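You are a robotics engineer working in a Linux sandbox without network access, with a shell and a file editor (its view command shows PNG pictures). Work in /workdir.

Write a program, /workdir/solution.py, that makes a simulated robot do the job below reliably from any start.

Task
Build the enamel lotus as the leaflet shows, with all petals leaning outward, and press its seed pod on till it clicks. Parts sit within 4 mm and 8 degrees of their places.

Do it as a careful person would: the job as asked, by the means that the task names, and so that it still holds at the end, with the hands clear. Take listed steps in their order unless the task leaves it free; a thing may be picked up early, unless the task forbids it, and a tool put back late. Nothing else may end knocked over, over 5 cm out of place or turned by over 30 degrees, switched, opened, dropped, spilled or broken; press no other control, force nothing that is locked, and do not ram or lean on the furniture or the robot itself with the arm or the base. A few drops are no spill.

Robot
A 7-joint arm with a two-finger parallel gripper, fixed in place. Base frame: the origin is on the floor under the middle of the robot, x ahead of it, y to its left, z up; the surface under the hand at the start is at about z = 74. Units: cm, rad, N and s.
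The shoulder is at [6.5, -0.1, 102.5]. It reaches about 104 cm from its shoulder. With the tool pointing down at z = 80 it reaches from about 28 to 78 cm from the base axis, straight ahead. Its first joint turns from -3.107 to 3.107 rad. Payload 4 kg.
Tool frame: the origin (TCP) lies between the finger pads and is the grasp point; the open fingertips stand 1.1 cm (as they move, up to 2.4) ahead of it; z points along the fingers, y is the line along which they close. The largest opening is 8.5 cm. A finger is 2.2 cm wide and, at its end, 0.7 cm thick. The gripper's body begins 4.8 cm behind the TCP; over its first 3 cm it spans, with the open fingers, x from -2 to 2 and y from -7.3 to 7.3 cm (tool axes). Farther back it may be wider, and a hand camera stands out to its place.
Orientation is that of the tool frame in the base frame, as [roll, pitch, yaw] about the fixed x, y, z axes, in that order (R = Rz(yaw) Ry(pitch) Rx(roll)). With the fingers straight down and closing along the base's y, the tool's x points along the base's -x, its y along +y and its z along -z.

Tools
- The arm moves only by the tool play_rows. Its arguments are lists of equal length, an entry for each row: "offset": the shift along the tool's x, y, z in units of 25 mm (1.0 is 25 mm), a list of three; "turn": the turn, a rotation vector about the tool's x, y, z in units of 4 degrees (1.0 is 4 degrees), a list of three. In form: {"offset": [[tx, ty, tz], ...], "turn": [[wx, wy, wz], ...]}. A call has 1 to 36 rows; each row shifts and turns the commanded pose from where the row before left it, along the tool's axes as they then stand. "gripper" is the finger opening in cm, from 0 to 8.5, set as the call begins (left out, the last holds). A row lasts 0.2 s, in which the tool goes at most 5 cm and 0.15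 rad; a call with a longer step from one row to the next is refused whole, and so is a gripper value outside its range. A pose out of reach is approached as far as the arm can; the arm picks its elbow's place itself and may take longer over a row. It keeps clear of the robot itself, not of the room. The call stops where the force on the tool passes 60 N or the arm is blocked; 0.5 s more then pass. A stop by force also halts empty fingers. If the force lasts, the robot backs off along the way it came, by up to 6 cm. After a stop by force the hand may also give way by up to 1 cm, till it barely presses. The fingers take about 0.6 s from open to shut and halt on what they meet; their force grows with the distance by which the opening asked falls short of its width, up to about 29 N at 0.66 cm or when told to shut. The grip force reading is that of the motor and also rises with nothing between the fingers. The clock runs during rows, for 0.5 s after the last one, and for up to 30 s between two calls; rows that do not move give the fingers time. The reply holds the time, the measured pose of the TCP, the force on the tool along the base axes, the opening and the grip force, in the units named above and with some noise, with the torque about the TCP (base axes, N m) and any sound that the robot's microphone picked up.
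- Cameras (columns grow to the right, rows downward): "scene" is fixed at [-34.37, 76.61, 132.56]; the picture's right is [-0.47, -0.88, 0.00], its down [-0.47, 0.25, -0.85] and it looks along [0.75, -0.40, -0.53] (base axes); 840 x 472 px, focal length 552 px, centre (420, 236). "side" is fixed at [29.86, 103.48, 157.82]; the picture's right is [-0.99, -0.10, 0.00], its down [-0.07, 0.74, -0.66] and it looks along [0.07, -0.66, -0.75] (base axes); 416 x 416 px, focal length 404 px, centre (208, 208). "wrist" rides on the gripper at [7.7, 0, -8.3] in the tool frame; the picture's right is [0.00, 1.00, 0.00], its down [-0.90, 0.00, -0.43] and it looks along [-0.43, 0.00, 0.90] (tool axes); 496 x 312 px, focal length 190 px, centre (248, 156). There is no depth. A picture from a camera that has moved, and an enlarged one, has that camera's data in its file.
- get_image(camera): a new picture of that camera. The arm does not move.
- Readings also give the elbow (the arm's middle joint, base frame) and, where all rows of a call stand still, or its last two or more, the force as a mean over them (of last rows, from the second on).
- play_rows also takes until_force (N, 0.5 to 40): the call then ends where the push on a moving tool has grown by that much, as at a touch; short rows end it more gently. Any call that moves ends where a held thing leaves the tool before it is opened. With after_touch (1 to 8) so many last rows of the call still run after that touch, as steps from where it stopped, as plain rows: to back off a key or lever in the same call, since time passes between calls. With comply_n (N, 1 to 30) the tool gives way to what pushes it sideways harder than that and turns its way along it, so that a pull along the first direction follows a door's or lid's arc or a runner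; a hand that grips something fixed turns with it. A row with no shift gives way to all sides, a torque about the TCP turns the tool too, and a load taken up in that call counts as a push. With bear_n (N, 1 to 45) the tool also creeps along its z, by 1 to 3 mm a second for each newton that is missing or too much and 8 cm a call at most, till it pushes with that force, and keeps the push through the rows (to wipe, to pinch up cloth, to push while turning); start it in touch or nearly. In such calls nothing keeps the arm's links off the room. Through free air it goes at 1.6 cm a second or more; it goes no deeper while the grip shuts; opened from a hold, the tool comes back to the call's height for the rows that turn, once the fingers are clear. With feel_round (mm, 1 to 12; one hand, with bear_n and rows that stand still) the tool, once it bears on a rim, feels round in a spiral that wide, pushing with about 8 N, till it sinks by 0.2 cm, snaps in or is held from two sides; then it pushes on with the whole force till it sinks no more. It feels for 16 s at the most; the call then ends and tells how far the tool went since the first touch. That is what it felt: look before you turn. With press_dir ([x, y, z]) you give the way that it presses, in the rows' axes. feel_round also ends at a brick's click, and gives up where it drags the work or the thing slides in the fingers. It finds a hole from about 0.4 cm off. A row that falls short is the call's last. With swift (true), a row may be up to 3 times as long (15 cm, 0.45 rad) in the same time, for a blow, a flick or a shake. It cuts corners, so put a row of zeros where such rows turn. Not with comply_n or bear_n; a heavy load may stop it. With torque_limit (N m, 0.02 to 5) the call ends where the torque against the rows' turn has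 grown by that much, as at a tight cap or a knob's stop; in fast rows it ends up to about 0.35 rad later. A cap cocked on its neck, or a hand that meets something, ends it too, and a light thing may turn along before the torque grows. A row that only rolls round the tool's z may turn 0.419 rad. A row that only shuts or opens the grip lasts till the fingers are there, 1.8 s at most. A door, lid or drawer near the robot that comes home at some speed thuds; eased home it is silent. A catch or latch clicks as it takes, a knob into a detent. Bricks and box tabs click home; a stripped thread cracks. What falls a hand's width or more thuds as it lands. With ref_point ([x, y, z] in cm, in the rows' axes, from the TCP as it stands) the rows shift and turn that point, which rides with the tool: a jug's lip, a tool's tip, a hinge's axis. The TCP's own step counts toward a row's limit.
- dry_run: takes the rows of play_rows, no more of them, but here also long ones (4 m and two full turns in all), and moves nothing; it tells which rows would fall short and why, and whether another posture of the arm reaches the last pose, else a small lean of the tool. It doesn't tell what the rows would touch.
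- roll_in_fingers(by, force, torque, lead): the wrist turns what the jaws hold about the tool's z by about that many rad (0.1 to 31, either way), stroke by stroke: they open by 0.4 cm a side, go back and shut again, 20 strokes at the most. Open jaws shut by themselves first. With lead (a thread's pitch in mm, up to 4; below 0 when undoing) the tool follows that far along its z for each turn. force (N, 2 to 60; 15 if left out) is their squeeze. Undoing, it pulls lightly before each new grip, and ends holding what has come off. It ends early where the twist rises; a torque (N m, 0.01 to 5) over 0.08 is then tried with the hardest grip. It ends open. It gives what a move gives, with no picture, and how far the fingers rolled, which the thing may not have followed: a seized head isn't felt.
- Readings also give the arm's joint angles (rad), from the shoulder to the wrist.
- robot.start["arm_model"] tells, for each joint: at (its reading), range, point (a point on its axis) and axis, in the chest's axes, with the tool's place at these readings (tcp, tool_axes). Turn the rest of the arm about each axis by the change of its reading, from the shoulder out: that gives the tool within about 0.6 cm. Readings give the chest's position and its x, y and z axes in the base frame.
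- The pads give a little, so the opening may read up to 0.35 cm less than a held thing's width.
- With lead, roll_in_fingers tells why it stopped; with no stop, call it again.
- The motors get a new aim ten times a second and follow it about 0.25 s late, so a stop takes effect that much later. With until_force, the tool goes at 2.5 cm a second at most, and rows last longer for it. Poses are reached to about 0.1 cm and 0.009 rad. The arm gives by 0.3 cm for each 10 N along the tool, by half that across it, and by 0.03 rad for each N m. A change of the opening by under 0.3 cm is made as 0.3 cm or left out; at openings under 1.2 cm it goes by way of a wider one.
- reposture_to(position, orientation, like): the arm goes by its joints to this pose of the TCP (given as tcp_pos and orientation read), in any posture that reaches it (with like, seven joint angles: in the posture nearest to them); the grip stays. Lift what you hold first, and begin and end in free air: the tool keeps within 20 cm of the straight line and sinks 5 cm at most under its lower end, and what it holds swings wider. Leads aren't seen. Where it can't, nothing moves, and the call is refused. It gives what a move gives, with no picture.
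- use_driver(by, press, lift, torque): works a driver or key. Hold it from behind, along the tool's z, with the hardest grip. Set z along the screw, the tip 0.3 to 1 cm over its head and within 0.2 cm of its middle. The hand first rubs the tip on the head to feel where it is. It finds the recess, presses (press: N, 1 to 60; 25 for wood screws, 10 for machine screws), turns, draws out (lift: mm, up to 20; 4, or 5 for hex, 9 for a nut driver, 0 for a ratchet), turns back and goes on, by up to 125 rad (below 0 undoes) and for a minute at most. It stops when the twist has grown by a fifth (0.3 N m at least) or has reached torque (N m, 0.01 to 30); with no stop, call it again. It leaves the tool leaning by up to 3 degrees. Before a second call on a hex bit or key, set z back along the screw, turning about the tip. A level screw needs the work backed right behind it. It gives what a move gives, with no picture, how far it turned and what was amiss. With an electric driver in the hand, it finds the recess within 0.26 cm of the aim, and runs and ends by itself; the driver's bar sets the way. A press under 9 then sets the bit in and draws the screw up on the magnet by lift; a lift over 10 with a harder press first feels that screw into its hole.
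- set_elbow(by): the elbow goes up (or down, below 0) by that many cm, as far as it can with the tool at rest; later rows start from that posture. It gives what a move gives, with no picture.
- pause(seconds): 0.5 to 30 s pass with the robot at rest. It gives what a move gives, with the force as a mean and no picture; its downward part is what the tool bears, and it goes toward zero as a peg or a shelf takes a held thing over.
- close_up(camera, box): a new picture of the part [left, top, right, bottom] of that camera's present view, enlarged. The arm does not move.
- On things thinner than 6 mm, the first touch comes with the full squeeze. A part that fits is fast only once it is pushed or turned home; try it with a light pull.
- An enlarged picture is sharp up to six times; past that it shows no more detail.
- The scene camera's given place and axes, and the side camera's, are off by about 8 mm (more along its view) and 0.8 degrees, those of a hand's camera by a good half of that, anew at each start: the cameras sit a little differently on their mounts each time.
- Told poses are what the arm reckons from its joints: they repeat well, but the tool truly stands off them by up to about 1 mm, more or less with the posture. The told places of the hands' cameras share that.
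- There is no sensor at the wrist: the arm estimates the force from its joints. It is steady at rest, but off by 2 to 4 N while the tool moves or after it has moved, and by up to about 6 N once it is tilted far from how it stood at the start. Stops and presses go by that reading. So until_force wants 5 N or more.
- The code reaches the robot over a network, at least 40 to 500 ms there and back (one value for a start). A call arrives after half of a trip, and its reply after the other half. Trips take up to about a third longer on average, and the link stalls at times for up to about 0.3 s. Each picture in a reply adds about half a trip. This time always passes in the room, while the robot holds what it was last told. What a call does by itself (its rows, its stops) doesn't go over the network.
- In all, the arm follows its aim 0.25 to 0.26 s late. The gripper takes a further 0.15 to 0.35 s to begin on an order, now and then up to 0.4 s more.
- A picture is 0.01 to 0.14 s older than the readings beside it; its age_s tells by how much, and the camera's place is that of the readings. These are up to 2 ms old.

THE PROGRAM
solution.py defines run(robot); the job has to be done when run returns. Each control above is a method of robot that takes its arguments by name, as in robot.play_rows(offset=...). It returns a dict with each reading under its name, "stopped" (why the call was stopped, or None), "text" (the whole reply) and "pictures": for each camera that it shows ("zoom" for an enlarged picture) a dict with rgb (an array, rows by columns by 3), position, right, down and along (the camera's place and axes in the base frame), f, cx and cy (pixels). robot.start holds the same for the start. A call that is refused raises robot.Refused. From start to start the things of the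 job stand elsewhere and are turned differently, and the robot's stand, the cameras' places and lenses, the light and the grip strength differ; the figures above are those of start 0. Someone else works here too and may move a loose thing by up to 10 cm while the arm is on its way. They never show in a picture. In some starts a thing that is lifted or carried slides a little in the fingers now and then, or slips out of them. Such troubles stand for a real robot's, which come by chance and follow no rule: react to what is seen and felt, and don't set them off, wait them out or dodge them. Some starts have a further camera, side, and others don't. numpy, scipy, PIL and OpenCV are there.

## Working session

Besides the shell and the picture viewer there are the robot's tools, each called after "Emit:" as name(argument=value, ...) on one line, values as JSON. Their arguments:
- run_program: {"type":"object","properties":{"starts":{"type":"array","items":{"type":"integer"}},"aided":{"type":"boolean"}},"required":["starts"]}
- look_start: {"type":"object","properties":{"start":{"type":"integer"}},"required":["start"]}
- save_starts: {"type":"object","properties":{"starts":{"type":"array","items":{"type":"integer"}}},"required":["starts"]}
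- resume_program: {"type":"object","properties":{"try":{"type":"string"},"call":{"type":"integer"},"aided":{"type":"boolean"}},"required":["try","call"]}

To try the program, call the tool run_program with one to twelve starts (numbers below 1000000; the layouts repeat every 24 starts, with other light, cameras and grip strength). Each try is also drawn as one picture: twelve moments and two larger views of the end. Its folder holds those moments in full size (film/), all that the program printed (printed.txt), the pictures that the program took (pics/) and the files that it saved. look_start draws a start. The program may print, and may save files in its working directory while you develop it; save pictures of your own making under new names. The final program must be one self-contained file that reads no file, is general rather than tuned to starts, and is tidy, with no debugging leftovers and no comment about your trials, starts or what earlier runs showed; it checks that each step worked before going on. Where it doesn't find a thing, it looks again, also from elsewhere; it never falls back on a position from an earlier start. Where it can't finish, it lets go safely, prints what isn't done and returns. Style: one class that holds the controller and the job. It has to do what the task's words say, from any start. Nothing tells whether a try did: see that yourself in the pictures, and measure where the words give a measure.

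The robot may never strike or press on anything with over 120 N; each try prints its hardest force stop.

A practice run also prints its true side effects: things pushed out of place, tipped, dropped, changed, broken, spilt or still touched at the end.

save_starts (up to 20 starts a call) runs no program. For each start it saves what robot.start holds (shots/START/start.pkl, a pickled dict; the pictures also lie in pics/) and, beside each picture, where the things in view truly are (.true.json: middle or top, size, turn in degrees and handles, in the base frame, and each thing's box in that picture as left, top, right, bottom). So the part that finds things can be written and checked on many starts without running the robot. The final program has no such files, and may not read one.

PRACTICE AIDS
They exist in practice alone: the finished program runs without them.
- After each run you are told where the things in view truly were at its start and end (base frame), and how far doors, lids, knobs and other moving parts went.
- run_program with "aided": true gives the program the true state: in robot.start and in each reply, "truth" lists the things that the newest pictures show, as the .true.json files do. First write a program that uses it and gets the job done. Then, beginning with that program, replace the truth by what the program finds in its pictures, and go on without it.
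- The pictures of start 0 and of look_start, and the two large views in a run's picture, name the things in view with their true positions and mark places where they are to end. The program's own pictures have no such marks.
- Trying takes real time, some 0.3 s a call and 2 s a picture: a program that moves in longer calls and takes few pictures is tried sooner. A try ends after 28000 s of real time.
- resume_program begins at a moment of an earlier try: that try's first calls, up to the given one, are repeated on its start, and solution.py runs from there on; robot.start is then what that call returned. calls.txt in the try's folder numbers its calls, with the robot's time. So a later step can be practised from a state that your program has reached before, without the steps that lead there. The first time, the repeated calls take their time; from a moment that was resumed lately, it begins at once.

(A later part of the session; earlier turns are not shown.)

```bash
cd /workdir && cat dev/c1.py dev/c2.py
```

```text
# ---------------------------------------------------------------- the controller and the job

class LotusBuilder:
    """Finds the stand and the parts, and builds the lotus. A setback is raised as RuntimeError."""

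    def __init__(self, robot):
        self.robot = robot
        self.chain = arm_chain(robot.start)
        self.reading = robot.start
        self.aim = tool_pose(robot.start)
        self.settled = True
        self.random = np.random.default_rng(1)
        self.mount, self.camera_places, self.gains = np.eye(4), [], np.ones(3)
        self.table = TABLE_HEIGHT
        self.plate = self.leaflet = self.top = self.held = None
        self.boards, self.parts, self.failed_grasps, self.drags = [], [], [], []
        self.flower, self.flower_in_doubt, self.clicked = set(), False, False

    # ------------------------------------------------------------ moving

    @property
    def tool(self):
        return tool_pose(self.reading)

    @property
    def hand(self):
        opening = float(np.clip(round(self.reading["grip_width"], 1), 0, WIDE_OPEN))
        return hand_boxes(opening, opening)

    @property
    def down(self):
        """Straight down, in the tool's axes."""
        return (-self.aim[2, :3]).tolist()

    @property
    def heard_click(self):
        return any(sound in str(self.reading.get("heard")) for sound in ("snap", "click"))

    def stoppage(self):
        """The setback of a move that did not arrive, with the reason that the robot gives."""
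        return RuntimeError(str(self.reading["stopped"] or "the hand fell short of a pose").split(";")[0])

    def play(self, offsets, turns, **options):
        self.reading = self.robot.play_rows(offset=offsets, turn=turns, **options)
        self.settled = False

    def move(self, target, step=3.0, **options):
        """Goes straight to a pose. Tells whether it got there without a stop."""
        start = self.aim
        turn, shift = rot_vector(start[:3, :3].T @ target[:3, :3]), target[:3, 3] - start[:3, 3]
        count = int(np.clip(np.ceil(max(np.linalg.norm(shift) / step, np.linalg.norm(turn) / 0.1)), 1, 36))
        offsets = [((start[:3, :3] @ rot(turn * k / count)).T @ shift / count / 2.5).tolist() for k in range(count)]
        self.play(offsets, [(turn / count / rad(4)).tolist()] * count, **options)
        arrived = (not self.reading["stopped"] and np.linalg.norm(self.tool[:3, 3] - target[:3, 3]) < 0.7
                   and turn_between(self.tool, target) < 0.05)
        self.aim = target if arrived else self.tool
        return arrived

    def stay(self, rows, **options):
        self.play([[0, 0, 0]] * rows, [[0, 0, 0]] * rows, **options)

    def grip(self, opening):
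        self.stay(5, gripper=float(opening))
        return self.reading["grip_width"]

    def rest(self):
        """Lets the arm come to rest, and takes its pose for the commanded one where the two have parted."""
        if not self.settled:
            self.reading = self.robot.pause(seconds=0.6)
            self.settled = True
            if np.linalg.norm(self.tool[:3, 3] - self.aim[:3, 3]) > 0.1 or turn_between(self.tool, self.aim) > 0.012:
                self.aim = self.tool

    def extent(self, T):
        """Points round the hand and what it holds."""
        held = [apply(self.held.grip, MODELS[self.held.kind].body[::6])] if self.held else []
        return apply(T, np.vstack([self.hand.corners, *held]))

    def headroom(self, T):
        """How far the hand, and what it holds, stays above all that may stand on the table."""
        points = self.extent(T)
        roof = np.full(len(points), self.table + (6.0 if self.held else 10.0))
        tall = [(middle(part) + 4.5 * UP, 6) for part in self.parts]
        if self.plate is not None:
            tall.append((self.plate[:3, 3] + 7.7 * UP, 14))
        for top, radius in tall:
            beside = np.maximum(0, np.linalg.norm(points[:, :2] - top[:2], axis=1) - radius)
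            roof = np.maximum(roof, top[2] - 1.5 * beside)
        return (points[:, 2] - roof).min()

    def clearance(self, T):
        return min(self.headroom(T), self.room_clearance(self.extent(T)) - WALL_MARGIN)

    def from_edge(self, points):
        """How far inside the table's near edge and ends each point lies."""
        x, y, _ = apply(inverse(self.top.frame), points).T
        return np.min([y, x - self.top.ends[0], self.top.ends[1] - x], axis=0)

    def room_clearance(self, points):
        """How far the points stay from the leaflet and from the walls round the table."""
        if self.top is None:
            return np.inf
        along = apply(inverse(self.top.frame), points)[:, 0]
        return min(leaflet_distance(self.leaflet, points).min() - 1.0,
                   along.min() - self.top.ends[0], self.top.ends[1] - along.max())

    def raised(self, T, rise):
        """A pose higher up, and nearer the robot where the arm would not reach that."""
        wrist = T[:3, 3] + rise * UP - WRIST_BACK * T[:3, 2] - self.chain.shoulder
        return shifted(T, rise * UP - max(0, np.linalg.norm(wrist) - 70) * 1.1 * level(heading(wrist)))

    def lifted(self, T, spare=1.0):
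        """The pose raised till the arm can travel from it."""
        for _ in range(8):
            missing = spare - self.headroom(T)
            if missing < 0.05:
                break
            T = self.raised(T, min(missing, 3))
        return T

    def hub(self, q):
        """A posture over the table's near side, facing the same way as `q`."""
        return np.array([q[0], 0.35, 0, 1.45, 0, 1.3, np.clip(q[4] + q[6], -2.6, 2.6)])

    def exposure(self, T):
        """How far past the table's edge the part in the fingers could bounce, if it fell from here."""
        if not self.held:
            return 0.0
        place = apply(T @ self.held.grip, MODELS[self.held.kind].middle)
        return max(0.0, place[2] - self.table + 3 - self.from_edge(place[None])[0])

    def fault(self, postures):
        """How much a way through these postures lacks in clearance, and how much more exposed it is than its ends."""
        steps = [forward(self.chain, q)[0] for a, b in zip(postures, postures[1:])
                 for q in np.linspace(a, b, int(np.abs(b - a).max() / 0.08) + 3)]
        clearances, exposures = np.array([(self.clearance(T), self.exposure(T)) for T in steps]).T
        return (10 * max(0, min(-0.5, *clearances[[0, -1]]) - clearances.min())
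                + max(0, exposures.max() - exposures[[0, -1]].max() - 1))

    def halfway(self, here, there):
        """A posture between two others, on an arc round the arm's foot, with the hand low and over the table."""
        q = (here + there) / 2
        R = forward(self.chain, q)[0][:3, :3]
        ends = np.array([forward(self.chain, end)[0][:3, 3] - self.chain.shoulder for end in (here, there)])
        place = np.hypot(*ends.T[:2]).mean() * level(np.mean([heading(end) for end in ends])) + ends[:, 2].min() * UP
        choices = []
        for righted, inward in product((0, 0.3, 0.6), (0, 4, 8) if self.held else (0,)):
            T = pose(rot(righted * np.cross(R[:, 2], -UP)) @ R, self.chain.shoulder + place)
            T = self.lifted(self.raised(shifted(T, inward * self.top.frame[:3, 1]) if inward else T, 0), 2.0)
            choices.append((10 * max(0, 1 - self.clearance(T)) + self.exposure(T) + 0.2 * inward + 4 * righted, T))
        solved = (solve_arm(self.chain, T, q) for _, T in sorted(choices, key=lambda choice: choice[0]))
        return next((exact for exact in solved if exact is not None), q)

    def low_route(self, here, there, splits):
        """Postures on a low way, which is halved till each piece is good."""
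        if splits == 0 or self.fault([here, there]) == 0:
            return [there]
        q = self.halfway(here, there)
        return self.low_route(here, q, splits - 1) + self.low_route(q, there, splits - 1)

    def route(self, here, there):
        """The postures on a way that is clear of everything and carries a part low over the table."""
        routes = [self.low_route(here, there, 4 if self.held else 1)]
        if self.fault([here] + routes[0]) > 0:
            routes += [[self.hub((here + there) / 2), there], [self.hub(here), self.hub(there), there]]
        return min(routes, key=lambda route: self.fault([here] + route))

    def travel(self, target, posture):
        """Goes by the joints, clear of everything, to a pose in free air."""
        if self.headroom(self.aim) < 0.5:
            self.move(self.lifted(self.aim))
        exact = solve_arm(self.chain, target, posture)
        posture = posture if exact is None else exact
        for q in self.route(np.array(self.reading["joint angles"]), posture)[:-1]:
            self.reposture(forward(self.chain, q)[0], q)
        self.reposture(target, posture)

    def reposture(self, target, posture, splits=2):
        """One move by the joints. If refused it is halved, and at last left to the arm's own choice."""
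        like = {"like": [float(angle) for angle in posture]} if splits >= 0 else {}
        try:
            self.reading = self.robot.reposture_to(
                position=target[:3, 3].tolist(),
                orientation=Rotation.from_matrix(target[:3, :3]).as_euler("xyz").tolist(), **like)
        except self.robot.Refused as refusal:
            if splits < 0:
                raise RuntimeError(f"no way to a pose: {refusal}") from None
            if splits > 0:
                between = (np.array(self.reading["joint angles"]) + posture) / 2
                self.reposture(forward(self.chain, between)[0], between, splits - 1)
            self.reposture(target, posture, splits - 1)
        self.settled = False
        if self.reading["stopped"] or np.linalg.norm(self.tool[:3, 3] - target[:3, 3]) > 1.0:
            self.aim = self.tool
            raise self.stoppage()
        self.aim = target

    # ------------------------------------------------------------ looking

    def look(self, point=None, half=None):
        """A wrist picture: the whole view, or enlarged to `half` cm above and below a point."""
        self.rest()
        if point is None:
            picture = self.robot.get_image(camera="wrist")["pictures"]["wrist"]
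        else:
            lens = self.robot.start["pictures"]["wrist"]
            size = np.array(lens["rgb"].shape[1::-1])
            local = apply(inverse(self.tool @ WRIST_CAMERA @ self.mount), point)
            depth = max(local[2], 2.0)
            reach = size / 2 * np.clip(2 * lens["f"] * half / depth / size[1], 1 / 6, 0.95)
            middle = np.clip(lens["f"] * local[:2] / depth + [lens["cx"], lens["cy"]], reach, size - reach)
            box = np.r_[middle - reach, middle + reach].round().astype(int).tolist()
            picture = self.robot.close_up(camera="wrist", box=box)["pictures"]["zoom"]
        self.camera_places.append(apply(inverse(self.tool), picture["position"]))
        return make_view(picture, self.mount, self.hand, np.mean(self.camera_places, axis=0), self.gains)

    def stand_off(self, target, distance, side, slant, spin, above=0.28):
        """Takes the camera to look at a point, as nearly as it can in the way asked. Tells whether it could.

        `side` and `spin` count from the heading toward the robot.
        """
        toward = heading(self.chain.shoulder - target)
        changes = grid(*[0.15 * np.arange(-4, 5)] * 2, [0.0, 0.25, 0.5])
        for change in changes[np.argsort(np.linalg.norm(changes, axis=1), kind="stable")]:
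            lean = slant * level(toward + side) + change[0] * level(toward) + change[1] * level(toward + np.pi / 2)
            T = looking_pose(target, distance, heading(lean), np.linalg.norm(lean),
                             toward + spin * (1 - 2 * change[2]), above)
            posture = posture_along(self.chain, [T]) if self.clearance(T) > -0.5 else None
            if posture is not None:
                self.travel(T, posture)
                return True
        return False

    # ------------------------------------------------------------ finding the stand

    def sight_plate(self, centre):
        """Looks closely at the plate near `centre`; gives the view and the plate's pose, or None."""
        view = self.look(centre, 10)
        plate, share = fit_outline([view], match_slots(view, centre), STAND_OUTLINE, FINE[:3] * 2 + FINE, UPRIGHT)
        return (view, plate) if share > 0.5 else None

    def find_stand(self):
        middle = np.r_[self.chain.shoulder[:2] + [45, 0], self.table + PLATE_HEIGHT]
        views = [make_view(picture) for picture in self.robot.start["pictures"].values()]
        for bearing in (0, 0.7, -0.7, 1.4, -1.4, None):
            for centre in green_discs(views, middle, 80):
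                if self.stand_off(centre, 34, 0, 0.1, 0):
                    for disc in green_discs([self.look()], centre, 16)[:1]:
                        sighting = self.sight_plate(disc)
                        if sighting:
                            self.plate = sighting[1]
                            return
            if bearing is not None:
                self.stand_off(np.r_[self.chain.shoulder[:2], self.table] + 52 * level(bearing), 48, 0, 0.2, 0)
                views = [self.look()]
        raise RuntimeError("the stand was not found")

    def calibrate(self):
        """Learns the wrist camera's mount and colour cast, and the table's height, from the stand's plate."""
        for _ in range(3):
            self.find_stand()
            sightings = []
            for distance, side, slant, spin in ((23, 0, 0.3, 0), (23, -1.2, 0.1, -1.3), (40, -1.2, 0.2, -1.6),
                                                (23, 0.6, 0.45, -2.5), (23, 3.1, 0.2, 0), (23, -0.6, 0.45, 2.5),
                                                (40, 1.2, 0.2, 1.6), (23, 1.2, 0.1, 1.3)):
                if self.stand_off(self.plate[:3, 3], distance, side, slant, spin, above=0.05):
                    sightings.append(self.sight_plate(self.plate[:3, 3]))
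            sightings = [sighting for sighting in sightings if sighting]
            if len(sightings) >= 5:
                mount, plate, miss = solve_mount(sightings, self.reading["grip_width"])
                if miss < 0.08:
                    self.mount, self.plate, self.table = mount, plate, plate[2, 3] - PLATE_HEIGHT
                    self.gains = colour_gains(sightings)
                    return
        raise RuntimeError("the wrist camera could not be calibrated on the stand")

    # ------------------------------------------------------------ finding the rest

    def survey_room(self):
        """Finds the table's edges, the leaflet and the two boards. Gives the views that it took."""
        foot = np.r_[self.chain.shoulder[:2], self.table]
        stand = self.plate[:3, 3] - PLATE_HEIGHT * UP
        views = []
        for spread in (0.55, 0.9, 0.3):
            for bearing, reach, distance, slant, above in ((spread, 68, 54, 0.22, 0.2), (0, 68, 54, 0.22, 0.2),
< truncated lines 288-328 >
...- origin) < 0.8 and part.pose[2, 2] > 0.95:
            rise = slot[2] - origin[2]
        else:
            skin = BODY_RADIUS * (part.kind != "pod")
            rise = np.clip(0, *((self.floor(body, margin) - body[:, 2]).max() + skin for margin in (-0.4, 0.2)))
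        if abs(rise) < most:
            part.pose = shifted(part.pose, rise * way / max(way[2], 0.5))

    def seated_parts(self, but=None):
        return [Record(kind=key[0], pose=self.plate @ SEATS[key]) for key in sorted(self.flower) if key != but]

    def other_points(self, skip=None):
        return body_points([part for part in self.parts if part is not skip] + self.seated_parts())

    def obstacles(self, near, radius, skip=None):
        """Points on the parts, the boards and the stand round a place."""
        points = np.vstack([self.other_points(skip), apply(self.plate, STAND_POINTS),
                            *(apply(board, BOARD_POINTS) for board in self.boards)])
        return points[np.linalg.norm(points - near, axis=1) < radius]

    def gaps(self, T, hand, points):
        """How far the hand's boxes stay from the points, and how far its corners stay over the floor."""
        corners, local = apply(T, hand.corners), apply(inverse(T), points)
        local = local[((local > hand.corners.min(0) - 1) & (local < hand.corners.max(0) + 1)).all(1)]
        apart = box_distances(hand, local).min(1, initial=1.0) - BODY_RADIUS
        return apart, (corners[:, 2] - self.floor(corners)).reshape(-1, 8).min(1)

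    def hand_gap(self, T, hand, points, margin=WALL_MARGIN):
        """The least room that the fingers have; below 0 too where the rest of the hand has under 0.5 cm."""
        gaps = np.minimum(*self.gaps(T, hand, points))
        return min(gaps[:4].min(), gaps[4:].min() - 0.5, self.room_clearance(apply(T, hand.corners)) - margin)

    def margin_at(self, part):
        """The margin to the walls and the leaflet at a part: the hand may go where the part itself finds room."""
        return min(WALL_MARGIN, self.room_clearance(body_points([part])) + 0.2)

    def grasps(self, part, near=None):
        """The ways in which the fingers get at a part, best first; with `near`, those like that tool pose."""
        points = self.obstacles(middle(part), 9, part)
        found = []
        for hold in holds(part.kind):
            R = part.pose[:3, :3] @ hold.R
            tilt = angle_between(R[:, 2], -UP)
            if tilt > 1.2 or abs(R[2, 1]) > 0.55 or (near is not None and min(
                    angle_between(R[:, 2], near[:3, 2]) + angle_between(sign * R[:, 1], near[:3, 1])
                    for sign in (1, -1)) > 0.4):
                continue
            shut = round(2 * hold.contacts[0, 1], 1)
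            hand = finger_boxes(round(shut + JAW_GAP, 1), shut)
            level_with = pose(R, apply(part.pose, hold.tips) - fingertip(shut) * R[:, 2])
            corners = apply(level_with, hand.corners)
            depth = min(1.3, (corners[:, 2] - self.floor(corners) - 0.06).min() / -R[2, 2])
            around = np.vstack([points, apply(part.pose, hold.wings)])
            while firmness(hold.contacts, depth) > 0.15:
                T = shifted(level_with, depth * R[:, 2])
                apart = self.gaps(T, hand, around)[0].min()
                if apart > 0.03:
                    worth = (firmness(hold.contacts, depth) - hold.cost + 0.5 * min(apart - 0.3, 0)
                             - 0.12 * tilt ** 2 - 4 * max(0, tilt - 1.0))
                    for turned in (T, T @ flat_pose((0, 0, 0), np.pi)):
                        if near is not None and turn_between(turned, near) > 1:
                            continue
                        doubt = sum(0.4 * (turn_between(turned, bad) < 0.3) for bad in self.failed_grasps
                                    if np.linalg.norm(bad[:3, 3] - T[:3, 3]) < 1.5)
                        found.append(Record(part=part, tool=turned, shut=shut, worth=worth - doubt,
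                                            grip=inverse(turned) @ part.pose))
                    if depth < 0.75 or part.kind == "large":
                        break
                    depth = 0.65
                depth -= 0.15
        return sorted(found, key=lambda grasp: -grasp.worth)

    def grasp_posture(self, grasp):
        """The posture from which the arm can carry out a grasp, or None."""
        T = grasp.tool
        if plain_posture(self.chain, T) is None:
            return None
        hand = hand_boxes(round(grasp.shut + JAW_GAP, 1), grasp.shut)
        points = self.obstacles(T[:3, 3], 45, grasp.part)[::2]
        back = shifted(T, -BACK_OFF * T[:3, 2])
        path = [self.raised(back, 6), back, T, shifted(T, 3 * UP)]
        margin = self.margin_at(grasp.part)
        if any(self.hand_gap(step, hand, points, margin) < 0 for step in [self.raised(T, 10), *path]):
            return None
        return posture_along(self.chain, path)

    def goals(self, kind, came_to, skip=None):
        """The free places where a part of this kind may go, each with a cost.

        They are on the stand, in a rack, on the table, or, for the pod, on its end on the table.
        Those like the place that it last came to cost more, by varying amounts, so that no try repeats itself.
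        """
        spins, body, goals = rad(np.arange(0, 360, 15)), MODELS[kind].body, []

        def add(on, key, poses, costs):
            out = np.linalg.norm(poses[0][:2, 3] - self.chain.shoulder[:2])
            detour = DETOUR[on] + (on != "stand") * 0.01 * max(0, abs(out - 55) - 7)
            points = self.obstacles(poses[0][:3, 3], 48, skip)
            costs = detour + np.array(costs) + (on == came_to) * self.random.uniform(0.8, 1.5, len(poses))
            goals.extend(Record(kind=kind, on=on, key=key, pose=T, points=points, cost=cost)
                         for T, cost in zip(poses, costs))

        if kind == "pod":
            add("stand", (kind, 0), [self.plate @ flat_pose((0, 0, 0), spin) for spin in spins], 0 * spins)
        else:
            for k, slot in enumerate(slot_poses(kind)):
                if (kind, k) not in self.flower:
                    add("stand", (kind, k), [self.plate @ slot], [0])
            loose = cKDTree(self.other_points(skip))
            for k, board in enumerate(self.boards):
                for T in self.rack_slots(board):
                    if min(loose.query(apply(T, body) + rise * UP)[0].min() for rise in (0, 3)) > 1.5:
                        add("rack", k, [T], [0])
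        for spot, cramped in self.free_spots(skip):
            inward = heading(self.chain.shoulder - spot)
            for T, cost in laid_down(kind):
                add("table", None, [flat_pose(spot, inward + spin) @ T for spin in spins[::2]],
                    cost + cramped + 0.1 * np.abs(np.abs(spins[::2] - np.pi) - 2.0))
            if kind == "pod":
                add("end", None, [flat_pose(spot, spin) for spin in spins], cramped + 0 * spins)
        return goals

    def free_spots(self, skip=None):
        """A few level places within easy reach, each with a cost for the room that it lacks round it."""
        spots = apply(self.top.frame, grid(np.arange(self.top.ends[0] + 16, self.top.ends[1] - 16, 1.0),
                                           np.arange(10, 44, 1.0), [0.0]))
        spots[:, 2] = self.floor(spots)
        points = self.obstacles(spots.mean(0), 200, skip)
        room = [cKDTree(points[points[:, 2] > self.table + height, :2]).query(spots[:, :2])[0] + spare
                for height, spare in ((0, 2.0 * (spots[:, 2] > self.table)), (FELT_HEIGHT, 0))]
        room = np.min([*room, leaflet_distance(self.leaflet, spots) - 8, self.from_stand(spots) - 12], axis=0)
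        room[spots[:, 2] > self.table + FELT_HEIGHT + 0.1] = 0
        out = np.linalg.norm(spots[:, :2] - self.chain.shoulder[:2], axis=1)
        worth = np.minimum(room, 7) - 0.1 * np.abs(out - 55) - 0.3 * np.maximum(0, out - 70)
        worth -= 0.15 * np.maximum(0, 20 - self.from_edge(spots))
        found = []
        while len(found) < 3 and (not found or worth.max() > 2):
            k = worth.argmax()
            found.append((spots[k], 0.5 * max(0, 6 - room[k])))
            worth[np.linalg.norm(spots - spots[k], axis=1) < 12] = 0
        return found

    def placing(self, grip, shut, goal, least):
        """What it is worth to put a part held like this at a goal, and the posture for it; None if under `least`."""
        T = goal.pose @ inverse(grip)
        tilt = angle_between(T[:3, 2], -UP)
        worth = -goal.cost - 0.12 * tilt ** 2
        if goal.on in ("stand", "rack"):
            steepness = unit((T @ WRIST_CAMERA)[:3, 3] - goal.pose[:3, 3])[2]
            worth -= 0.6 * ramp(steepness, 0.7, 0.45)
            if steepness < 0.45 or (goal.kind == "pod" and tilt > 0.2) or not in_plain_view(goal.kind, grip, shut):
                return None
        if worth <= least or tilt > 1.25 or plain_posture(self.chain, T) is None:
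            return None
        hand = hand_boxes(round(shut + RELEASE_GAP, 1), shut)
        gap = self.hand_gap(T, hand, goal.points)
        if gap > -0.05:
            gap = min(gap, *(self.hand_gap(shifted(T, rise * UP), hand, goal.points) for rise in (1.2, 3, 7)))
        worth += 0.0 if goal.on == "table" else 1.5 * min(gap - 0.25, 0)
        if gap < (-0.05 if goal.on == "stand" else 0.03) or worth <= least:
            return None
        posture = posture_along(self.chain, [self.raised(T, 10), shifted(T, 3 * UP), T])
        return None if posture is None else Record(goal=goal, worth=worth, posture=posture)

    def best_placing(self, grip, shut, goals, least=-9.0):
        best = None
        for goal in sorted(goals, key=lambda goal: goal.cost):
            if -goal.cost <= least:
                break
            best = self.placing(grip, shut, goal, least) or best
            least = best.worth if best else least
        return best

    def covered(self, part):
        """Whether another part lies in the way up."""
        others, body = cKDTree(self.other_points(part)), body_points([part])
        return min(others.query(body + rise * UP)[0].min() for rise in (0.8, 1.5, 2.5, 4)) < 0.25

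    def plan(self, parts, near=None):
        """The best grasp of one of these parts, with a place to take it to; or None."""
        best = None
        for part in parts:
            goals = self.goals(part.kind, part.came_to, part)
            hindrance = 1.5 * self.covered(part)
            for grasp in self.grasps(part, near):
                least = (best.worth if best else -9.0) + 0.01 - grasp.worth + hindrance
                if least >= 0:
                    break
                posture = self.grasp_posture(grasp)
                placing = None if posture is None else self.best_placing(grasp.grip, grasp.shut, goals, least)
                if placing:
                    best = Record(grasp=grasp, posture=posture, goal=placing.goal, ease=grasp.worth - hindrance,
                                  worth=grasp.worth + placing.worth - hindrance)
        return best

    def strain(self, part):
        """How far beyond easy reach the wrist lies for a grasp of a part, with the hand leaning along it."""
        along = unit(part.pose[:3, 2] * [1, 1, 0] if part.kind == "pod" else np.cross(part.pose[:3, 1], UP))
        wrists = [middle(part) + WRIST_BACK * (np.cos(tilt) * UP + np.sin(tilt) * along) for tilt in (-0.6, 0, 0.6)]
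        return max(0, np.linalg.norm(wrists - self.chain.shoulder, axis=1).min() - 66)

    def touches(self, spot, passes):
        """Paths that bring the shut fingertips down on a spot, the most upright first, each with its posture."""
        inward, sides = heading(self.chain.shoulder - spot), sorted(rad(np.arange(-180, 180, 20)), key=abs)
        leans, found = [(0, 0), *product((0.25, 0.5, 0.75, 0.95, 1.15), sides)], []
        for (tilt, side), spin in product(leans, (0, 0.8, -0.8, 1.6, -1.6)):
            R = rot(tilt * level(inward + side + np.pi / 2)) @ rot([0, 0, inward + spin]) @ rot([0, np.pi, 0])
            lowest = np.r_[np.clip(-4 * R[2, :2], -1, 1) * (PAD_HALF, 0.7), fingertip(0.0)]
            T = pose(R, spot - R @ lowest)
            hover = shifted(T, BACK_OFF * unit(UP + np.tan(min(tilt, 0.6)) * level(inward + side)))
            path = [self.raised(hover, 7), hover, shifted(T, 0.8 * UP), T]
            if passes(path[::-1]) and (posture := posture_along(self.chain, path)) is not None:
                found.append((path, posture))
        return found

    def plan_drag(self, part):
        """How the shut fingertips can draw and turn a part into the open, and into reach; or None."""
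        body, spot = body_points([part]), middle(part)
        if self.from_stand(spot) < 11 and spot[2] > self.plate[2, 3]:
            return None
        spot[2] = body[np.linalg.norm(body[:, :2] - spot[:2], axis=1) < 1.3, 2].max() + BODY_RADIUS
        points, margin = self.obstacles(spot, 40, part), self.margin_at(part)
        beside = cKDTree(points[points[:, 2] > body[:, 2].min() + 0.2, :2])
        inward = (self.chain.shoulder - spot) * [1, 1, 0]
        homeward = unit(inward) * np.clip(np.linalg.norm(inward) - 60, -10, 15) / 7

        def passes(path):
            return all(self.hand_gap(T, hand_boxes(0.0, 0.0), points, margin) > -0.15 for T in path)

        def motion(way, turn, share=1.0):
            return flat_pose(spot + share * DRAG_LENGTH * way, share * turn) @ pose(p=-spot)

        def worth(way, turn):
            steps = [apply(motion(way, turn, share), body) for share in (0.2, 0.5, 1.0)]
            room = sum(min(beside.query(step[:, :2])[0].min(), 2.5) for step in steps)
            blocked = sum(np.mean(self.floor(step) > step[:, 2] + 0.1) for step in steps)
            cramped = (max(0, 12 - self.room_clearance(steps[-1])) + max(0, 8 - self.from_edge(steps[-1]).min())
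                       + 2 * max(0, 17 - self.from_stand(spot + DRAG_LENGTH * way)))
            tried = sum(max(0, way @ old) ** 4 for place, old in self.drags if np.linalg.norm(place - spot) < 1.5)
            strain = self.strain(Record(kind=part.kind, pose=motion(way, turn) @ part.pose))
            return room - 30 * blocked - 0.5 * cramped - 3 * tried - strain - 1.5 * abs(turn) + homeward @ way

        choices = product(map(level, rad(np.arange(0, 360, 15))), (0, DRAG_TURN, -DRAG_TURN))
        choices = sorted(choices, key=lambda choice: -worth(*choice))[:36]
        for (way, turn), (path, posture) in product(choices, self.touches(spot, passes)):
            end = motion(way, turn) @ path[-1]
            if (passes([end, shifted(end, 3 * UP), self.raised(end, 12)])
                    and posture_along(self.chain, [*path, end]) is not None):
                return Record(part=part, spot=spot, hover=path[1], tool=path[-1], posture=posture, way=way,
                              motion=motion(way, turn))
        return None
```

```bash
cd /workdir && cat dev/c3.py
```

```text
    # ------------------------------------------------------------ keeping track of the parts

    def examine(self, centre, half):
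        """Looks at a place on the table from three sides and renews what is known of the boards and parts there."""
        centre = np.r_[centre[:2], self.table]
        views = self.views_round(centre, half)
        if not views:
            return []
        for k, board in enumerate(self.boards):
            if np.linalg.norm(board[:3, 3] - centre) < half + BOARD_HALF:
                self.boards[k] = self.sight_board(views, board)

        def here(point):
            return (np.linalg.norm(point[:2] - centre[:2]) < 1.25 * half and point[2] < self.table + PLATE_HEIGHT
                    and self.from_stand(point) > 5 and leaflet_distance(self.leaflet, point[None])[0] > 0.5)

        return self.note_parts(views, self.table + np.arange(0.3, 6, 0.5), here)

    def sight_board(self, views, board):
        """A board's pose by these views. It is sought round about where it doesn't show in its place."""
        others = self.other_points()
        T, share = fit_outline(views, board, BOARD_OUTLINE, COARSE, ON_TABLE, others)
        if share < 0.35:
            T = find_board(views, board[:3, 3], 12, heading(board[:, 0]))[0]
            T, share = fit_outline(views, T, BOARD_OUTLINE, (1.2, 1.0) + COARSE, ON_TABLE, others)
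        return T if share > 0.5 and sum(in_frame(view, T[None, :3, 3])[0] for view in views) else board

    def note_parts(self, views, heights, here):
        """Replaces the loose parts that are `here` by those that the views show. Gives the doubtful places."""
        elsewhere = [part for part in self.parts
                     if not (here(middle(part)) and all(in_frame(view, middle(part)[None])[0] for view in views))]
        found, doubts = find_parts(views, heights, here, elsewhere + self.seated_parts())
        for part in found:
            self.settle(part)
            part.came_to = next((old.came_to for old in self.parts
                                 if np.linalg.norm(middle(old) - middle(part)) < 2.5), None)
        self.parts = elsewhere + found
        return doubts

    def count(self, kind):
        return sum(part.kind == kind for part in self.parts + self.seated_parts())

    def search(self, kinds):
        """Goes over the table till all parts of these kinds are accounted for."""
        stand = apply(inverse(self.top.frame), self.plate[:3, 3])[0]
        places = [(board[:3, 3], 21) for board in self.boards]
        places += [(apply(self.top.frame, [stand + x, y, 0]), 21) for y in (14, 38) for x in (0, -24, 24, -50, 50)]
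        while places and any(self.count(kind) < WANTED[kind] for kind in kinds):
            centre, half = places.pop(0)
            doubts = self.examine(centre, half)
            if half > 20:
                places[1:1] = [(doubt, 9) for doubt in doubts[:1]]

    def renew(self, view, part):
        """Fits a part and its neighbours anew to a close view. Tells whether it lies as it was thought to."""
        for other in sorted(self.parts, key=lambda p: np.linalg.norm(middle(p) - middle(part))):
            if np.linalg.norm(middle(other) - middle(part)) < 9:
                fit, free = (fit_part([view], other.kind, other.pose, self.other_points(other), COARSE[1:] + FINE[2:],
                                      freedom) for freedom in (ON_TABLE, UPRIGHT if other.kind == "pod" else ANYHOW))
                if free.share > fit.share + 0.2:  # One view tells height and tilt less well than three do.
                    fit = free
                    self.settle(fit, unit(view.camera[:3, 3] - middle(fit)), 0.9)
                if free.share > LEAST_SHARE[other.kind] and alike(fit, other, 0.9, 0.25):
                    other.pose = fit.pose
                elif other is part:
                    return False
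        return True

    # ------------------------------------------------------------ keeping track of the flower

    def next_kind(self):
        """The kind of part that the leaflet asks for next, or None."""
        return next((kind for kind, k in SEATS if (kind, k) not in self.flower), None)

    def sits(self, part, key, play=0.35):
        """Whether a part, as measured, is down in this seat and leans as it should."""
        seat = Record(kind=key[0], pose=self.plate @ SEATS[key])
        return part.kind == seat.kind and alike(part, seat, 1.2, 0.25) and abs(part.pose[2, 3] - seat.pose[2, 3]) < play

    def find_seated(self, views, key, play=0.35):
        """The part that the views show in this seat, or None."""
        others = body_points(self.parts + self.seated_parts(but=key))
        fit = fit_part(views, key[0], self.plate @ SEATS[key], others, COARSE[2:] + FINE[2:])
        return fit if fit.share > 0.45 and self.sits(fit, key, play) else None

    def sight_stand(self, views, hidden):
        """Corrects the plate's pose by these views. Tells whether the stand is where it was, as far as they show."""
        free = np.array([(self.plate @ SEATS[key])[:3, 3] for key in SEATS if key not in self.flower] + [UP])
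        slots = np.any([in_sight(view, free, hidden) for view in views], axis=0).sum()
        outline = plate_outline(self.flower)
        if sum(points_in_sight(view, self.plate, outline, hidden) for view in views) < 25:
            return True
        plate, share = fit_outline(views, self.plate, outline, FINE, ON_TABLE if slots > 3 else SHIFTING, hidden)
        if share > 0.5:
            self.plate = plate
        return share > 0.5 or (len(self.flower) > 2 and any(self.find_seated(views, key, 0.6) for key in self.flower))

    def centre_plate(self, parts):
        """Shifts and turns the plate's pose under those of these parts that stand in its slots."""
        petals = [part for part in parts if in_slot(part, self.plate[2, 3])]
        if len(petals) > 2:
            self.plate = plate_under(petals, self.plate)

    def follow_stand(self):
        """Finds the stand again after it was moved: by the petals on it, or by its plate."""
        last = self.plate[:3, 3]
        found = find_parts(self.views_round(last, 18), last[2] + np.arange(0.5, 3, 0.5),
                           lambda point: self.from_stand(point) < 20)[0]
        petals = [part for part in found if in_slot(part, last[2])]
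        if petals:
            guess = petals[0].pose @ inverse(SEATS[petals[0].kind, 0])
            self.plate = plate_under(petals, flat_pose(np.r_[guess[:2, 3], last[2]], heading(guess[:, 0])))
        else:
            self.find_stand()
            self.plate[2, 3] = last[2]
        self.flower = set()

    def inspect_flower(self):
        """Looks at the stand from three sides, and notes what sits in its place and what lies loose on it."""
        views = self.views_round(self.plate[:3, 3] + 2 * UP, 10)
        if not self.sight_stand(views, self.other_points()):
            self.follow_stand()
            views = self.views_round(self.plate[:3, 3] + 2 * UP, 10)
        seats = [key for key in SEATS if key[0] in PETALS or self.clicked]
        for _ in range(2):
            seated = {key: part for key in seats if (part := self.find_seated(views, key))}
            self.flower = set(seated)
            self.note_parts(views, self.plate[2, 3] + np.arange(0.3, 8, 0.6),
                            lambda point: self.from_stand(point) < 11 and point[2] > self.plate[2, 3])
            self.centre_plate([*seated.values(), *self.parts])
            self.flower |= {key for key in seats for part in self.parts if self.sits(part, key)}
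            self.parts = [part for part in self.parts if not any(self.sits(part, key) for key in seats)]
        self.sight_stand(views, self.other_points())
        self.flower_in_doubt = False

    # ------------------------------------------------------------ the part in the fingers

    def feel_held(self):
        self.rest()
        if self.reading["grip_width"] < self.held.shut - 1.0:
            raise RuntimeError("the part has left the fingers")

    def look_at_held(self, also=None):
        """A close view of the part in the fingers, with room for a place near it."""
        self.feel_held()
        centre = apply(self.tool @ self.held.grip, 0.8 * MODELS[self.held.kind].middle)
        return self.look(centre if also is None else (3 * centre + also) / 4, 5.5)

    def fit_held(self, view):
        """How the part lies in the fingers, by its painted edges in one view."""
        held, view = self.held, from_tool(view)
        pads = (fingertip(held.shut) - 0.5) * UP
        best = Record(share=0.0)
        for slide, pitch in product(((0, 0, 0), (0, 0, 0.8), (0.8, 0, 0), (-0.8, 0, 0)),
                                    (0, 0.3, -0.3, 0.6, -0.6, 1.0, -1.0, 1.5, -1.5)):
            R = rot([0, pitch, 0])
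            fit = fit_part([view], held.kind, pose(R, pads - R @ pads + slide) @ held.grip,
                           free=PIVOTING if held.kind == "pod" else ANYHOW)
            best = max(best, fit, key=lambda candidate: candidate.share)
            if best.share > 0.7 or (best.share > 0.55 and pitch < 0):
                break
        if best.share < LEAST_SHARE[held.kind]:
            raise RuntimeError("the part in the fingers can't be made out")
        if held.kind == "pod":  # One view tells its tilt less well than the way it lay before.
            fit = fit_part([view], held.kind, held.grip, free=SLIDING)
            return fit.pose if fit.share > best.share - 0.12 else best.pose
        return best.pose

    def check_held(self):
        """Looks how the part lies in the fingers, where the camera can tell."""
        self.feel_held()
        if in_plain_view(self.held.kind, self.held.grip, self.held.shut):
            self.sight_held(self.look_at_held())

    def sight_held(self, view):
        """Measures how the part lies in the fingers. A petal's tab is fitted to earlier views as well."""
        held, rough, view = self.held, self.fit_held(view), from_tool(view)
        held.rough = rough
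        if held.kind == "pod":  # Its spin doesn't count.
            R = held.grip[:3, :3]
            held.grip = pose(R @ toward(rough[:3, 2] @ R), rough[:3, 3])
            return
        held.sightings = [(v, then) for v, then in held.sightings if turn_between(then, rough) < 0.25][:3]
        held.sightings.append((view, rough))
        views = [carried(v, rough @ inverse(then)) if apparent_shift(v, OUTLINES[held.kind], rough, then) > 0.06 else v
                 for v, then in held.sightings]
        held.grip = fit_outline(views, rough, STEM_OUTLINES[held.kind], CLOSE)[0]

    def held_points(self):
        return apply(self.tool @ self.held.grip, MODELS[self.held.kind].body)

    def holding_at(self, goal, rise):
        """The tool's pose that holds the part so far over a goal."""
        return shifted(goal.pose, rise * UP) @ inverse(self.held.grip)

    # ------------------------------------------------------------ taking

    def go(self, target, **options):
        if not self.move(target, **options):
            raise self.stoppage()

    def come_near(self, part, hover, posture):
        """Takes the hand to a pose near a part and looks. Tells whether the part is still there."""
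        self.travel(self.lifted(hover), posture)
        self.go(hover, until_force=12)
        if self.renew(self.look(middle(part), 7), part):
            return True
        self.look_again(middle(part), 14)
        return False

    def look_again(self, place, half):
        self.flower_in_doubt |= bool(self.from_stand(place) < 11)
        self.examine(place, half)

    def fetch(self, kind):
        """Takes up the part of this kind that is best to be had, or draws one into the open."""
        if not any(part.kind == kind for part in self.parts):
            self.search([kind])
        parts = [part for part in self.parts if part.kind == kind]
        if not parts:
            self.flower_in_doubt = True
            raise RuntimeError(f"a {NAMES[kind]} is not to be found")
        plan = self.plan(parts)
        drag = None if plan and plan.ease > LEAST_EASE else next(filter(None, map(self.plan_drag, parts)), None)
        if drag and (plan is None or sum(np.linalg.norm(spot - drag.spot) < 5 for spot, _ in self.drags) < 2):
            self.drag(drag)
        elif plan:
            self.take(plan)
        else:
            self.look_again(middle(parts[0]), 9)
            raise RuntimeError(f"no {NAMES[kind]} can be got at")

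    def take(self, plan):
        grasp, part = plan.grasp, plan.grasp.part
        self.grip(grasp.shut + JAW_GAP)
        tried = grasp.tool
        there = self.come_near(part, shifted(tried, -BACK_OFF * tried[:3, 2]), plan.posture)
        plan = self.plan([part], near=tried) if there else None
        self.failed_grasps.append(tried)
        if plan is None:
            return
        grasp = plan.grasp
        self.go(shifted(grasp.tool, -2.5 * grasp.tool[:3, 2]), gripper=grasp.shut + JAW_GAP)
        self.move(grasp.tool, step=0.4, until_force=8)
        width = self.grip(0) if np.linalg.norm(self.tool[:3, 3] - grasp.tool[:3, 3]) < 0.25 else 0.0
        if not grasp.shut - 0.7 < width < grasp.shut + 0.6:
            self.let_go(grasp.shut + JAW_GAP)
            self.look_again(middle(part), 9)
            raise RuntimeError(f"the fingers did not close on the {NAMES[part.kind]}")
        self.parts = [other for other in self.parts if other is not part]
        grip = inverse(self.tool) @ part.pose
        self.held = Record(kind=part.kind, shut=grasp.shut, grip=grip, rough=grip, sightings=[],
                           came_from=part.came_to, setbacks=0)
        self.go(shifted(self.aim, 3 * UP), step=0.5)
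        self.failed_grasps.pop()
        self.go(self.lifted(self.aim))

    def drag(self, drag):
        """Puts the shut fingertips lightly on a part and draws it along."""
        self.grip(0)
        self.drags.append((drag.spot, drag.way))
        if not self.come_near(drag.part, drag.hover, drag.posture):
            return
        self.go(shifted(drag.tool, 0.8 * UP), until_force=8)
        self.move(shifted(drag.tool, -0.8 * UP), step=0.1, until_force=5)
        self.move(drag.motion @ self.aim, step=0.25, bear_n=9, press_dir=self.down)
        self.move(shifted(self.aim, 3 * UP), step=0.6)
        self.rest()
        self.look_again(drag.spot + DRAG_LENGTH / 2 * drag.way, 9)

    def let_go(self, opening):
        """Opens the fingers a little and draws them back."""
        self.grip(min(opening, WIDE_OPEN))
        self.held = None
        self.move(shifted(self.aim, -2.0 * self.aim[:3, 2]), step=0.5)
        self.move(shifted(self.aim, (2 - BACK_OFF) * self.aim[:3, 2]), step=1.5)

    # ------------------------------------------------------------ placing

    def deliver(self):
        """Takes the part in the fingers to the best place that its hold allows."""
        held = self.held
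        if held.setbacks > 3:
            self.put_away()
            return
        self.check_held()
        goals = self.goals(held.kind, held.came_from)
        if held.setbacks > 1 or self.flower_in_doubt or held.kind != self.next_kind():
            goals = [goal for goal in goals if goal.on == "table"]
        placing = self.best_placing(held.grip, held.shut, goals)
        if placing is None:
            self.put_away()
            return
        goal = placing.goal
        hover = self.lifted(self.holding_at(goal, 5))
        if goal.on in ("table", "end"):
            self.travel(hover, placing.posture)
            self.set_down(goal)
            return
        planned = Record(kind=held.kind, pose=held.grip)
        self.travel(self.vantage(hover, goal, placing.posture), placing.posture)
        self.check_held()
        if not alike(planned, Record(kind=held.kind, pose=held.grip), 1.0, 0.25):
            raise RuntimeError("the part has slid in the fingers")
        self.sight_goal(goal)
        self.travel(self.lifted(self.holding_at(goal, 5)), placing.posture)
        if held.kind == "pod":
            self.press_on(goal)
        else:
            self.insert(goal)
        self.let_go(self.reading["grip_width"] + RELEASE_GAP + 0.1)
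        if goal.on == "rack":
            self.parts.append(Record(kind=held.kind, pose=goal.pose @ SAG, came_to="rack"))
        else:
            self.flower.add(goal.key)
            view = self.look(apply(goal.pose, MODELS[held.kind].middle), 6.5)
            self.flower_in_doubt = not self.find_seated([view], goal.key, 0.6) or self.next_kind() != held.kind

    def vantage(self, hover, goal, posture):
        """A pose near `hover` from which the camera sees the surroundings of a goal past the hand and the part."""
        view = make_view(self.robot.start["pictures"]["wrist"], hand=self.hand)
        patch = level_cells(goal.pose[:3, 3], 4.0, 1.0).reshape(-1, 3)
        body = apply(self.held.grip, MODELS[self.held.kind].body)

        def worth(shift):
            view.tool = self.lifted(shifted(hover, shift))
            view.camera = view.tool @ WRIST_CAMERA
            if solve_arm(self.chain, view.tool, posture, 0.2) is None or self.clearance(view.tool) < 0:
                return -1.0
            overhang = max(0, 5 - self.from_edge(view.tool[None, :3, 3])[0])
            return in_sight(view, patch, apply(view.tool, body)).mean() - 0.03 * (np.linalg.norm(shift) + overhang)

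        return self.lifted(shifted(hover, max(grid(*[(0, -4, 4, -8, 8, -12, 12)] * 2, [0.0]), key=worth)))

    def sight_goal(self, goal):
        """Corrects a goal by where the stand or the rack shows from above it."""
        view = self.look(goal.pose[:3, 3], 11)
        hidden = np.vstack([self.other_points(), self.held_points()])
        if goal.on == "stand":
            local = inverse(self.plate) @ goal.pose
            if not self.sight_stand([view], hidden):
                self.flower_in_doubt = True
                raise RuntimeError("the stand is not where it was")
            goal.pose = self.plate @ local
        else:
            board = self.boards[goal.key]
            T, share = fit_outline([view], board, BOARD_OUTLINE, COARSE[1:] + FINE[2:], ON_TABLE, hidden)
            if points_in_sight(view, board, BOARD_OUTLINE, hidden) < 40:
                return
            if share < 0.35:
                self.held.setbacks += 1
                raise RuntimeError("the rack is not where it was")
            goal.pose, self.boards[goal.key] = T @ inverse(board) @ goal.pose, T

    def line_up(self, goal, height):
        """Brings the part's lower end to just over a slot or the peg, looking as it goes."""
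        for rise in (2.2, 0.9):
            self.go(self.holding_at(goal, height + rise), step=1.2, until_force=10)
            view = self.look_at_held(goal.pose[:3, 3])
            self.sight_held(view)
            if self.held.kind in PETALS:
                hidden = np.vstack([self.other_points(), self.held_points()])
                T, share = fit_outline([view], goal.pose, SLOT_OUTLINE, (0.45,) + FINE, SHIFTING, hidden)
                goal.pose = T if share > 0.75 else goal.pose

    def push_tab(self, goal, depth, aside, force):
        """Lowers the tab into its slot. Gives the depth that it has reached by the picture."""
        held = self.held
        self.move(shifted(self.holding_at(goal, TAB_LENGTH - depth), aside), step=0.15, until_force=force)
        view = self.look_at_held(goal.pose[:3, 3])
        slid = apply(self.fit_held(view), TAB_END) - apply(held.rough, TAB_END)
        return goal.pose[2, 3] - apply(view.tool, apply(held.grip, TAB_END) + slid)[2]

    def insert(self, goal):
        """Puts the petal's tab into a slot. Where it meets the slot's edge, it is tried again a little aside."""
        for nudge in NUDGES:
            self.line_up(goal, TAB_LENGTH)
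            aside = goal.pose[:3, :2] @ nudge
            self.go(shifted(self.holding_at(goal, TAB_LENGTH + 0.45), aside), step=0.5)
            if self.push_tab(goal, 0.8, aside, 6) > 0.5 and self.push_tab(goal, TAB_LENGTH - 0.05, aside, 10) > 1.0:
                return
            self.go(shifted(self.aim, 1.5 * UP), step=0.4)
        self.flower_in_doubt |= goal.on == "stand"
        raise RuntimeError("the tab does not find its slot")

    def press_on(self, goal):
        """Presses the pod onto its peg till it clicks."""
        for force in (25, 35, 45):
            self.line_up(goal, PEG_HEIGHT)
            self.go(self.holding_at(goal, PEG_HEIGHT + 0.3), step=0.5)
            self.move(self.holding_at(goal, 0.0), step=0.15, until_force=6)
            if (self.tool @ self.held.grip)[2, 3] > goal.pose[2, 3] + PEG_HEIGHT / 2:
                self.stay(3, bear_n=force, feel_round=5, press_dir=self.down)
            on_peg = (self.tool @ self.held.grip)[2, 3] < goal.pose[2, 3] + PEG_HEIGHT / 2
            if on_peg and not self.heard_click:
                self.stay(10, bear_n=force, press_dir=self.down)
            self.clicked = on_peg and self.heard_click
            if self.clicked:
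                return
            self.move(shifted(self.aim, 2 * UP), step=0.3, until_force=10)
            self.rest()
        raise RuntimeError("the seed pod does not click")

    def set_down(self, goal):
        kind = self.held.kind
        self.check_held()
        self.go(self.holding_at(goal, 2.5), until_force=10)
        self.check_held()
        self.go(self.holding_at(goal, 1.0), step=1.0)
        self.move(self.holding_at(goal, 0.0), step=0.2, until_force=6)
        self.let_go(self.reading["grip_width"] + JAW_GAP)
        self.parts.append(Record(kind=kind, pose=goal.pose, came_to=goal.on))
        if goal.on == "table":
            self.examine(middle(self.parts[-1]), 8)

    def put_away(self):
        """Lowers whatever the fingers hold, however it lies in them, onto a free spot and lets go."""
        for spot, _ in self.free_spots():
            T = pose(rot([0, 0, heading(self.chain.shoulder - spot)]) @ rot([0, np.pi, 0]),
                     spot + (fingertip(0.0) + 0.3) * UP)
            posture = posture_along(self.chain, [shifted(T, 18 * UP), T])
            if posture is not None:
                self.travel(shifted(T, 18 * UP), posture)
                self.move(shifted(T, 7 * UP))
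                self.move(T, step=0.3, until_force=6)
                self.let_go(self.reading["grip_width"] + 2)
                self.examine(spot, 10)
                return
        raise RuntimeError("there is no free spot for the part")

    # ------------------------------------------------------------ the job

    def recover(self):
        """After a setback: gets clear, and looks for the part if it has fallen."""
        place = self.tool[:3, 3]
        self.move(self.lifted(self.aim), step=1.5)
        if self.held and self.grip(0) < self.held.shut - 1.0:
            self.held = None
            self.flower_in_doubt |= bool(self.from_stand(place) < 20)
            self.examine(place, 16)
        elif self.held:
            self.held.setbacks += 1

    def build(self):
        """Works through the leaflet. It ends with the flower checked, or when steps bring no more progress."""
        most, idle, troubled = 0, 0, False
        while idle < PATIENCE:
            try:
                if troubled:
                    troubled = False
                    self.recover()
                elif not self.boards:
                    self.calibrate()
                    self.survey_room()
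                    self.search(MODELS)
                elif self.held:
                    self.deliver()
                elif self.flower_in_doubt:
                    self.inspect_flower()
                elif self.next_kind():
                    self.fetch(self.next_kind())
                else:
                    return
            except (RuntimeError, self.robot.Refused) as setback:
                print(f"Setback: {setback}.")
                troubled = True
            idle = 0 if len(self.flower) > most else idle + 1
            most = max(most, len(self.flower))
        raise RuntimeError("repeated attempts brought no progress")

    def finish(self):
        """Lets go of anything still held, takes the hand clear and tells what is not done."""
        try:
            if self.held:
                self.put_away()
            self.move(self.raised(self.lifted(self.aim), 8))
        except (RuntimeError, self.robot.Refused) as setback:
            print(f"The hand could not be taken clear: {setback}.")
        missing = [f"{count} x {NAMES[kind]}" for kind in WANTED
                   if (count := WANTED[kind] - sum(key[0] == kind for key in self.flower))]
        print(f"Not in place: {', '.join(missing)}." if missing else "The lotus is built and its pod has clicked.")


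def run(robot):
    builder = LotusBuilder(robot)
    try:
        builder.build()
    except Exception as failure:  # Whatever ends the job, the hand has to let go and get clear.
        print(f"Giving up: {failure}.")
    builder.finish()
```

```bash
cd /workdir && cat runs/031_start96/printed.txt; grep -n -i "stop" runs/031_start96/calls.txt | head -30; ls runs/031_start96 runs/031_start96/pics | head -20; cat dev/tl.py
```

```text
Setback: the held thing left the tool.
Setback: the held thing left the tool.
Setback: the held thing left the tool.
Setback: stopped in row 4: the held thing left the tool.
Setback: stopped in row 7: the force on the tool passed its limit at 63 N (the readings are from after the stop).
The lotus is built and its pod has clicked.
runs/031_start96:
calls.txt
film
film.png
pics
printed.txt
solution.py

runs/031_start96/pics:
000_scene.json
000_scene.png
000_side.json
000_side.png
000_wrist.json
000_wrist.png
004_wrist.json
004_wrist.png
005_zoom.json
005_zoom.png
009_zoom.json
# timeline of a final-build run: tl.py run from to
import sys,json,glob,numpy as np
run='runs/'+sys.argv[1]; a,b=int(sys.argv[2]),int(sys.argv[3])
C=[l.split() for l in open(run+'/calls.txt')]
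P=sorted(glob.glob(run+'/pics/*.json'),key=lambda p:int(p.split('/')[-1].split('_')[0]))[3:]
k=0; o=''
for c in C:
    n=int(c[0]); name=c[3]
    o+={'play_rows':'m','pause':'.','reposture_to':'R'}.get(name,'')
    if name in('close_up','get_image'):
        f=[p for p in P if int(p.split('/')[-1].split('_')[0]) in (n,n+1)]
        if f and a<=float(c[1])<=b:
            j=json.load(open(f[0])); print(n,c[1],o,f[0].split('/')[-1][:-5],np.round(j['position'],0),np.round(j['along'],1),round(j['f']))
        o=''
```

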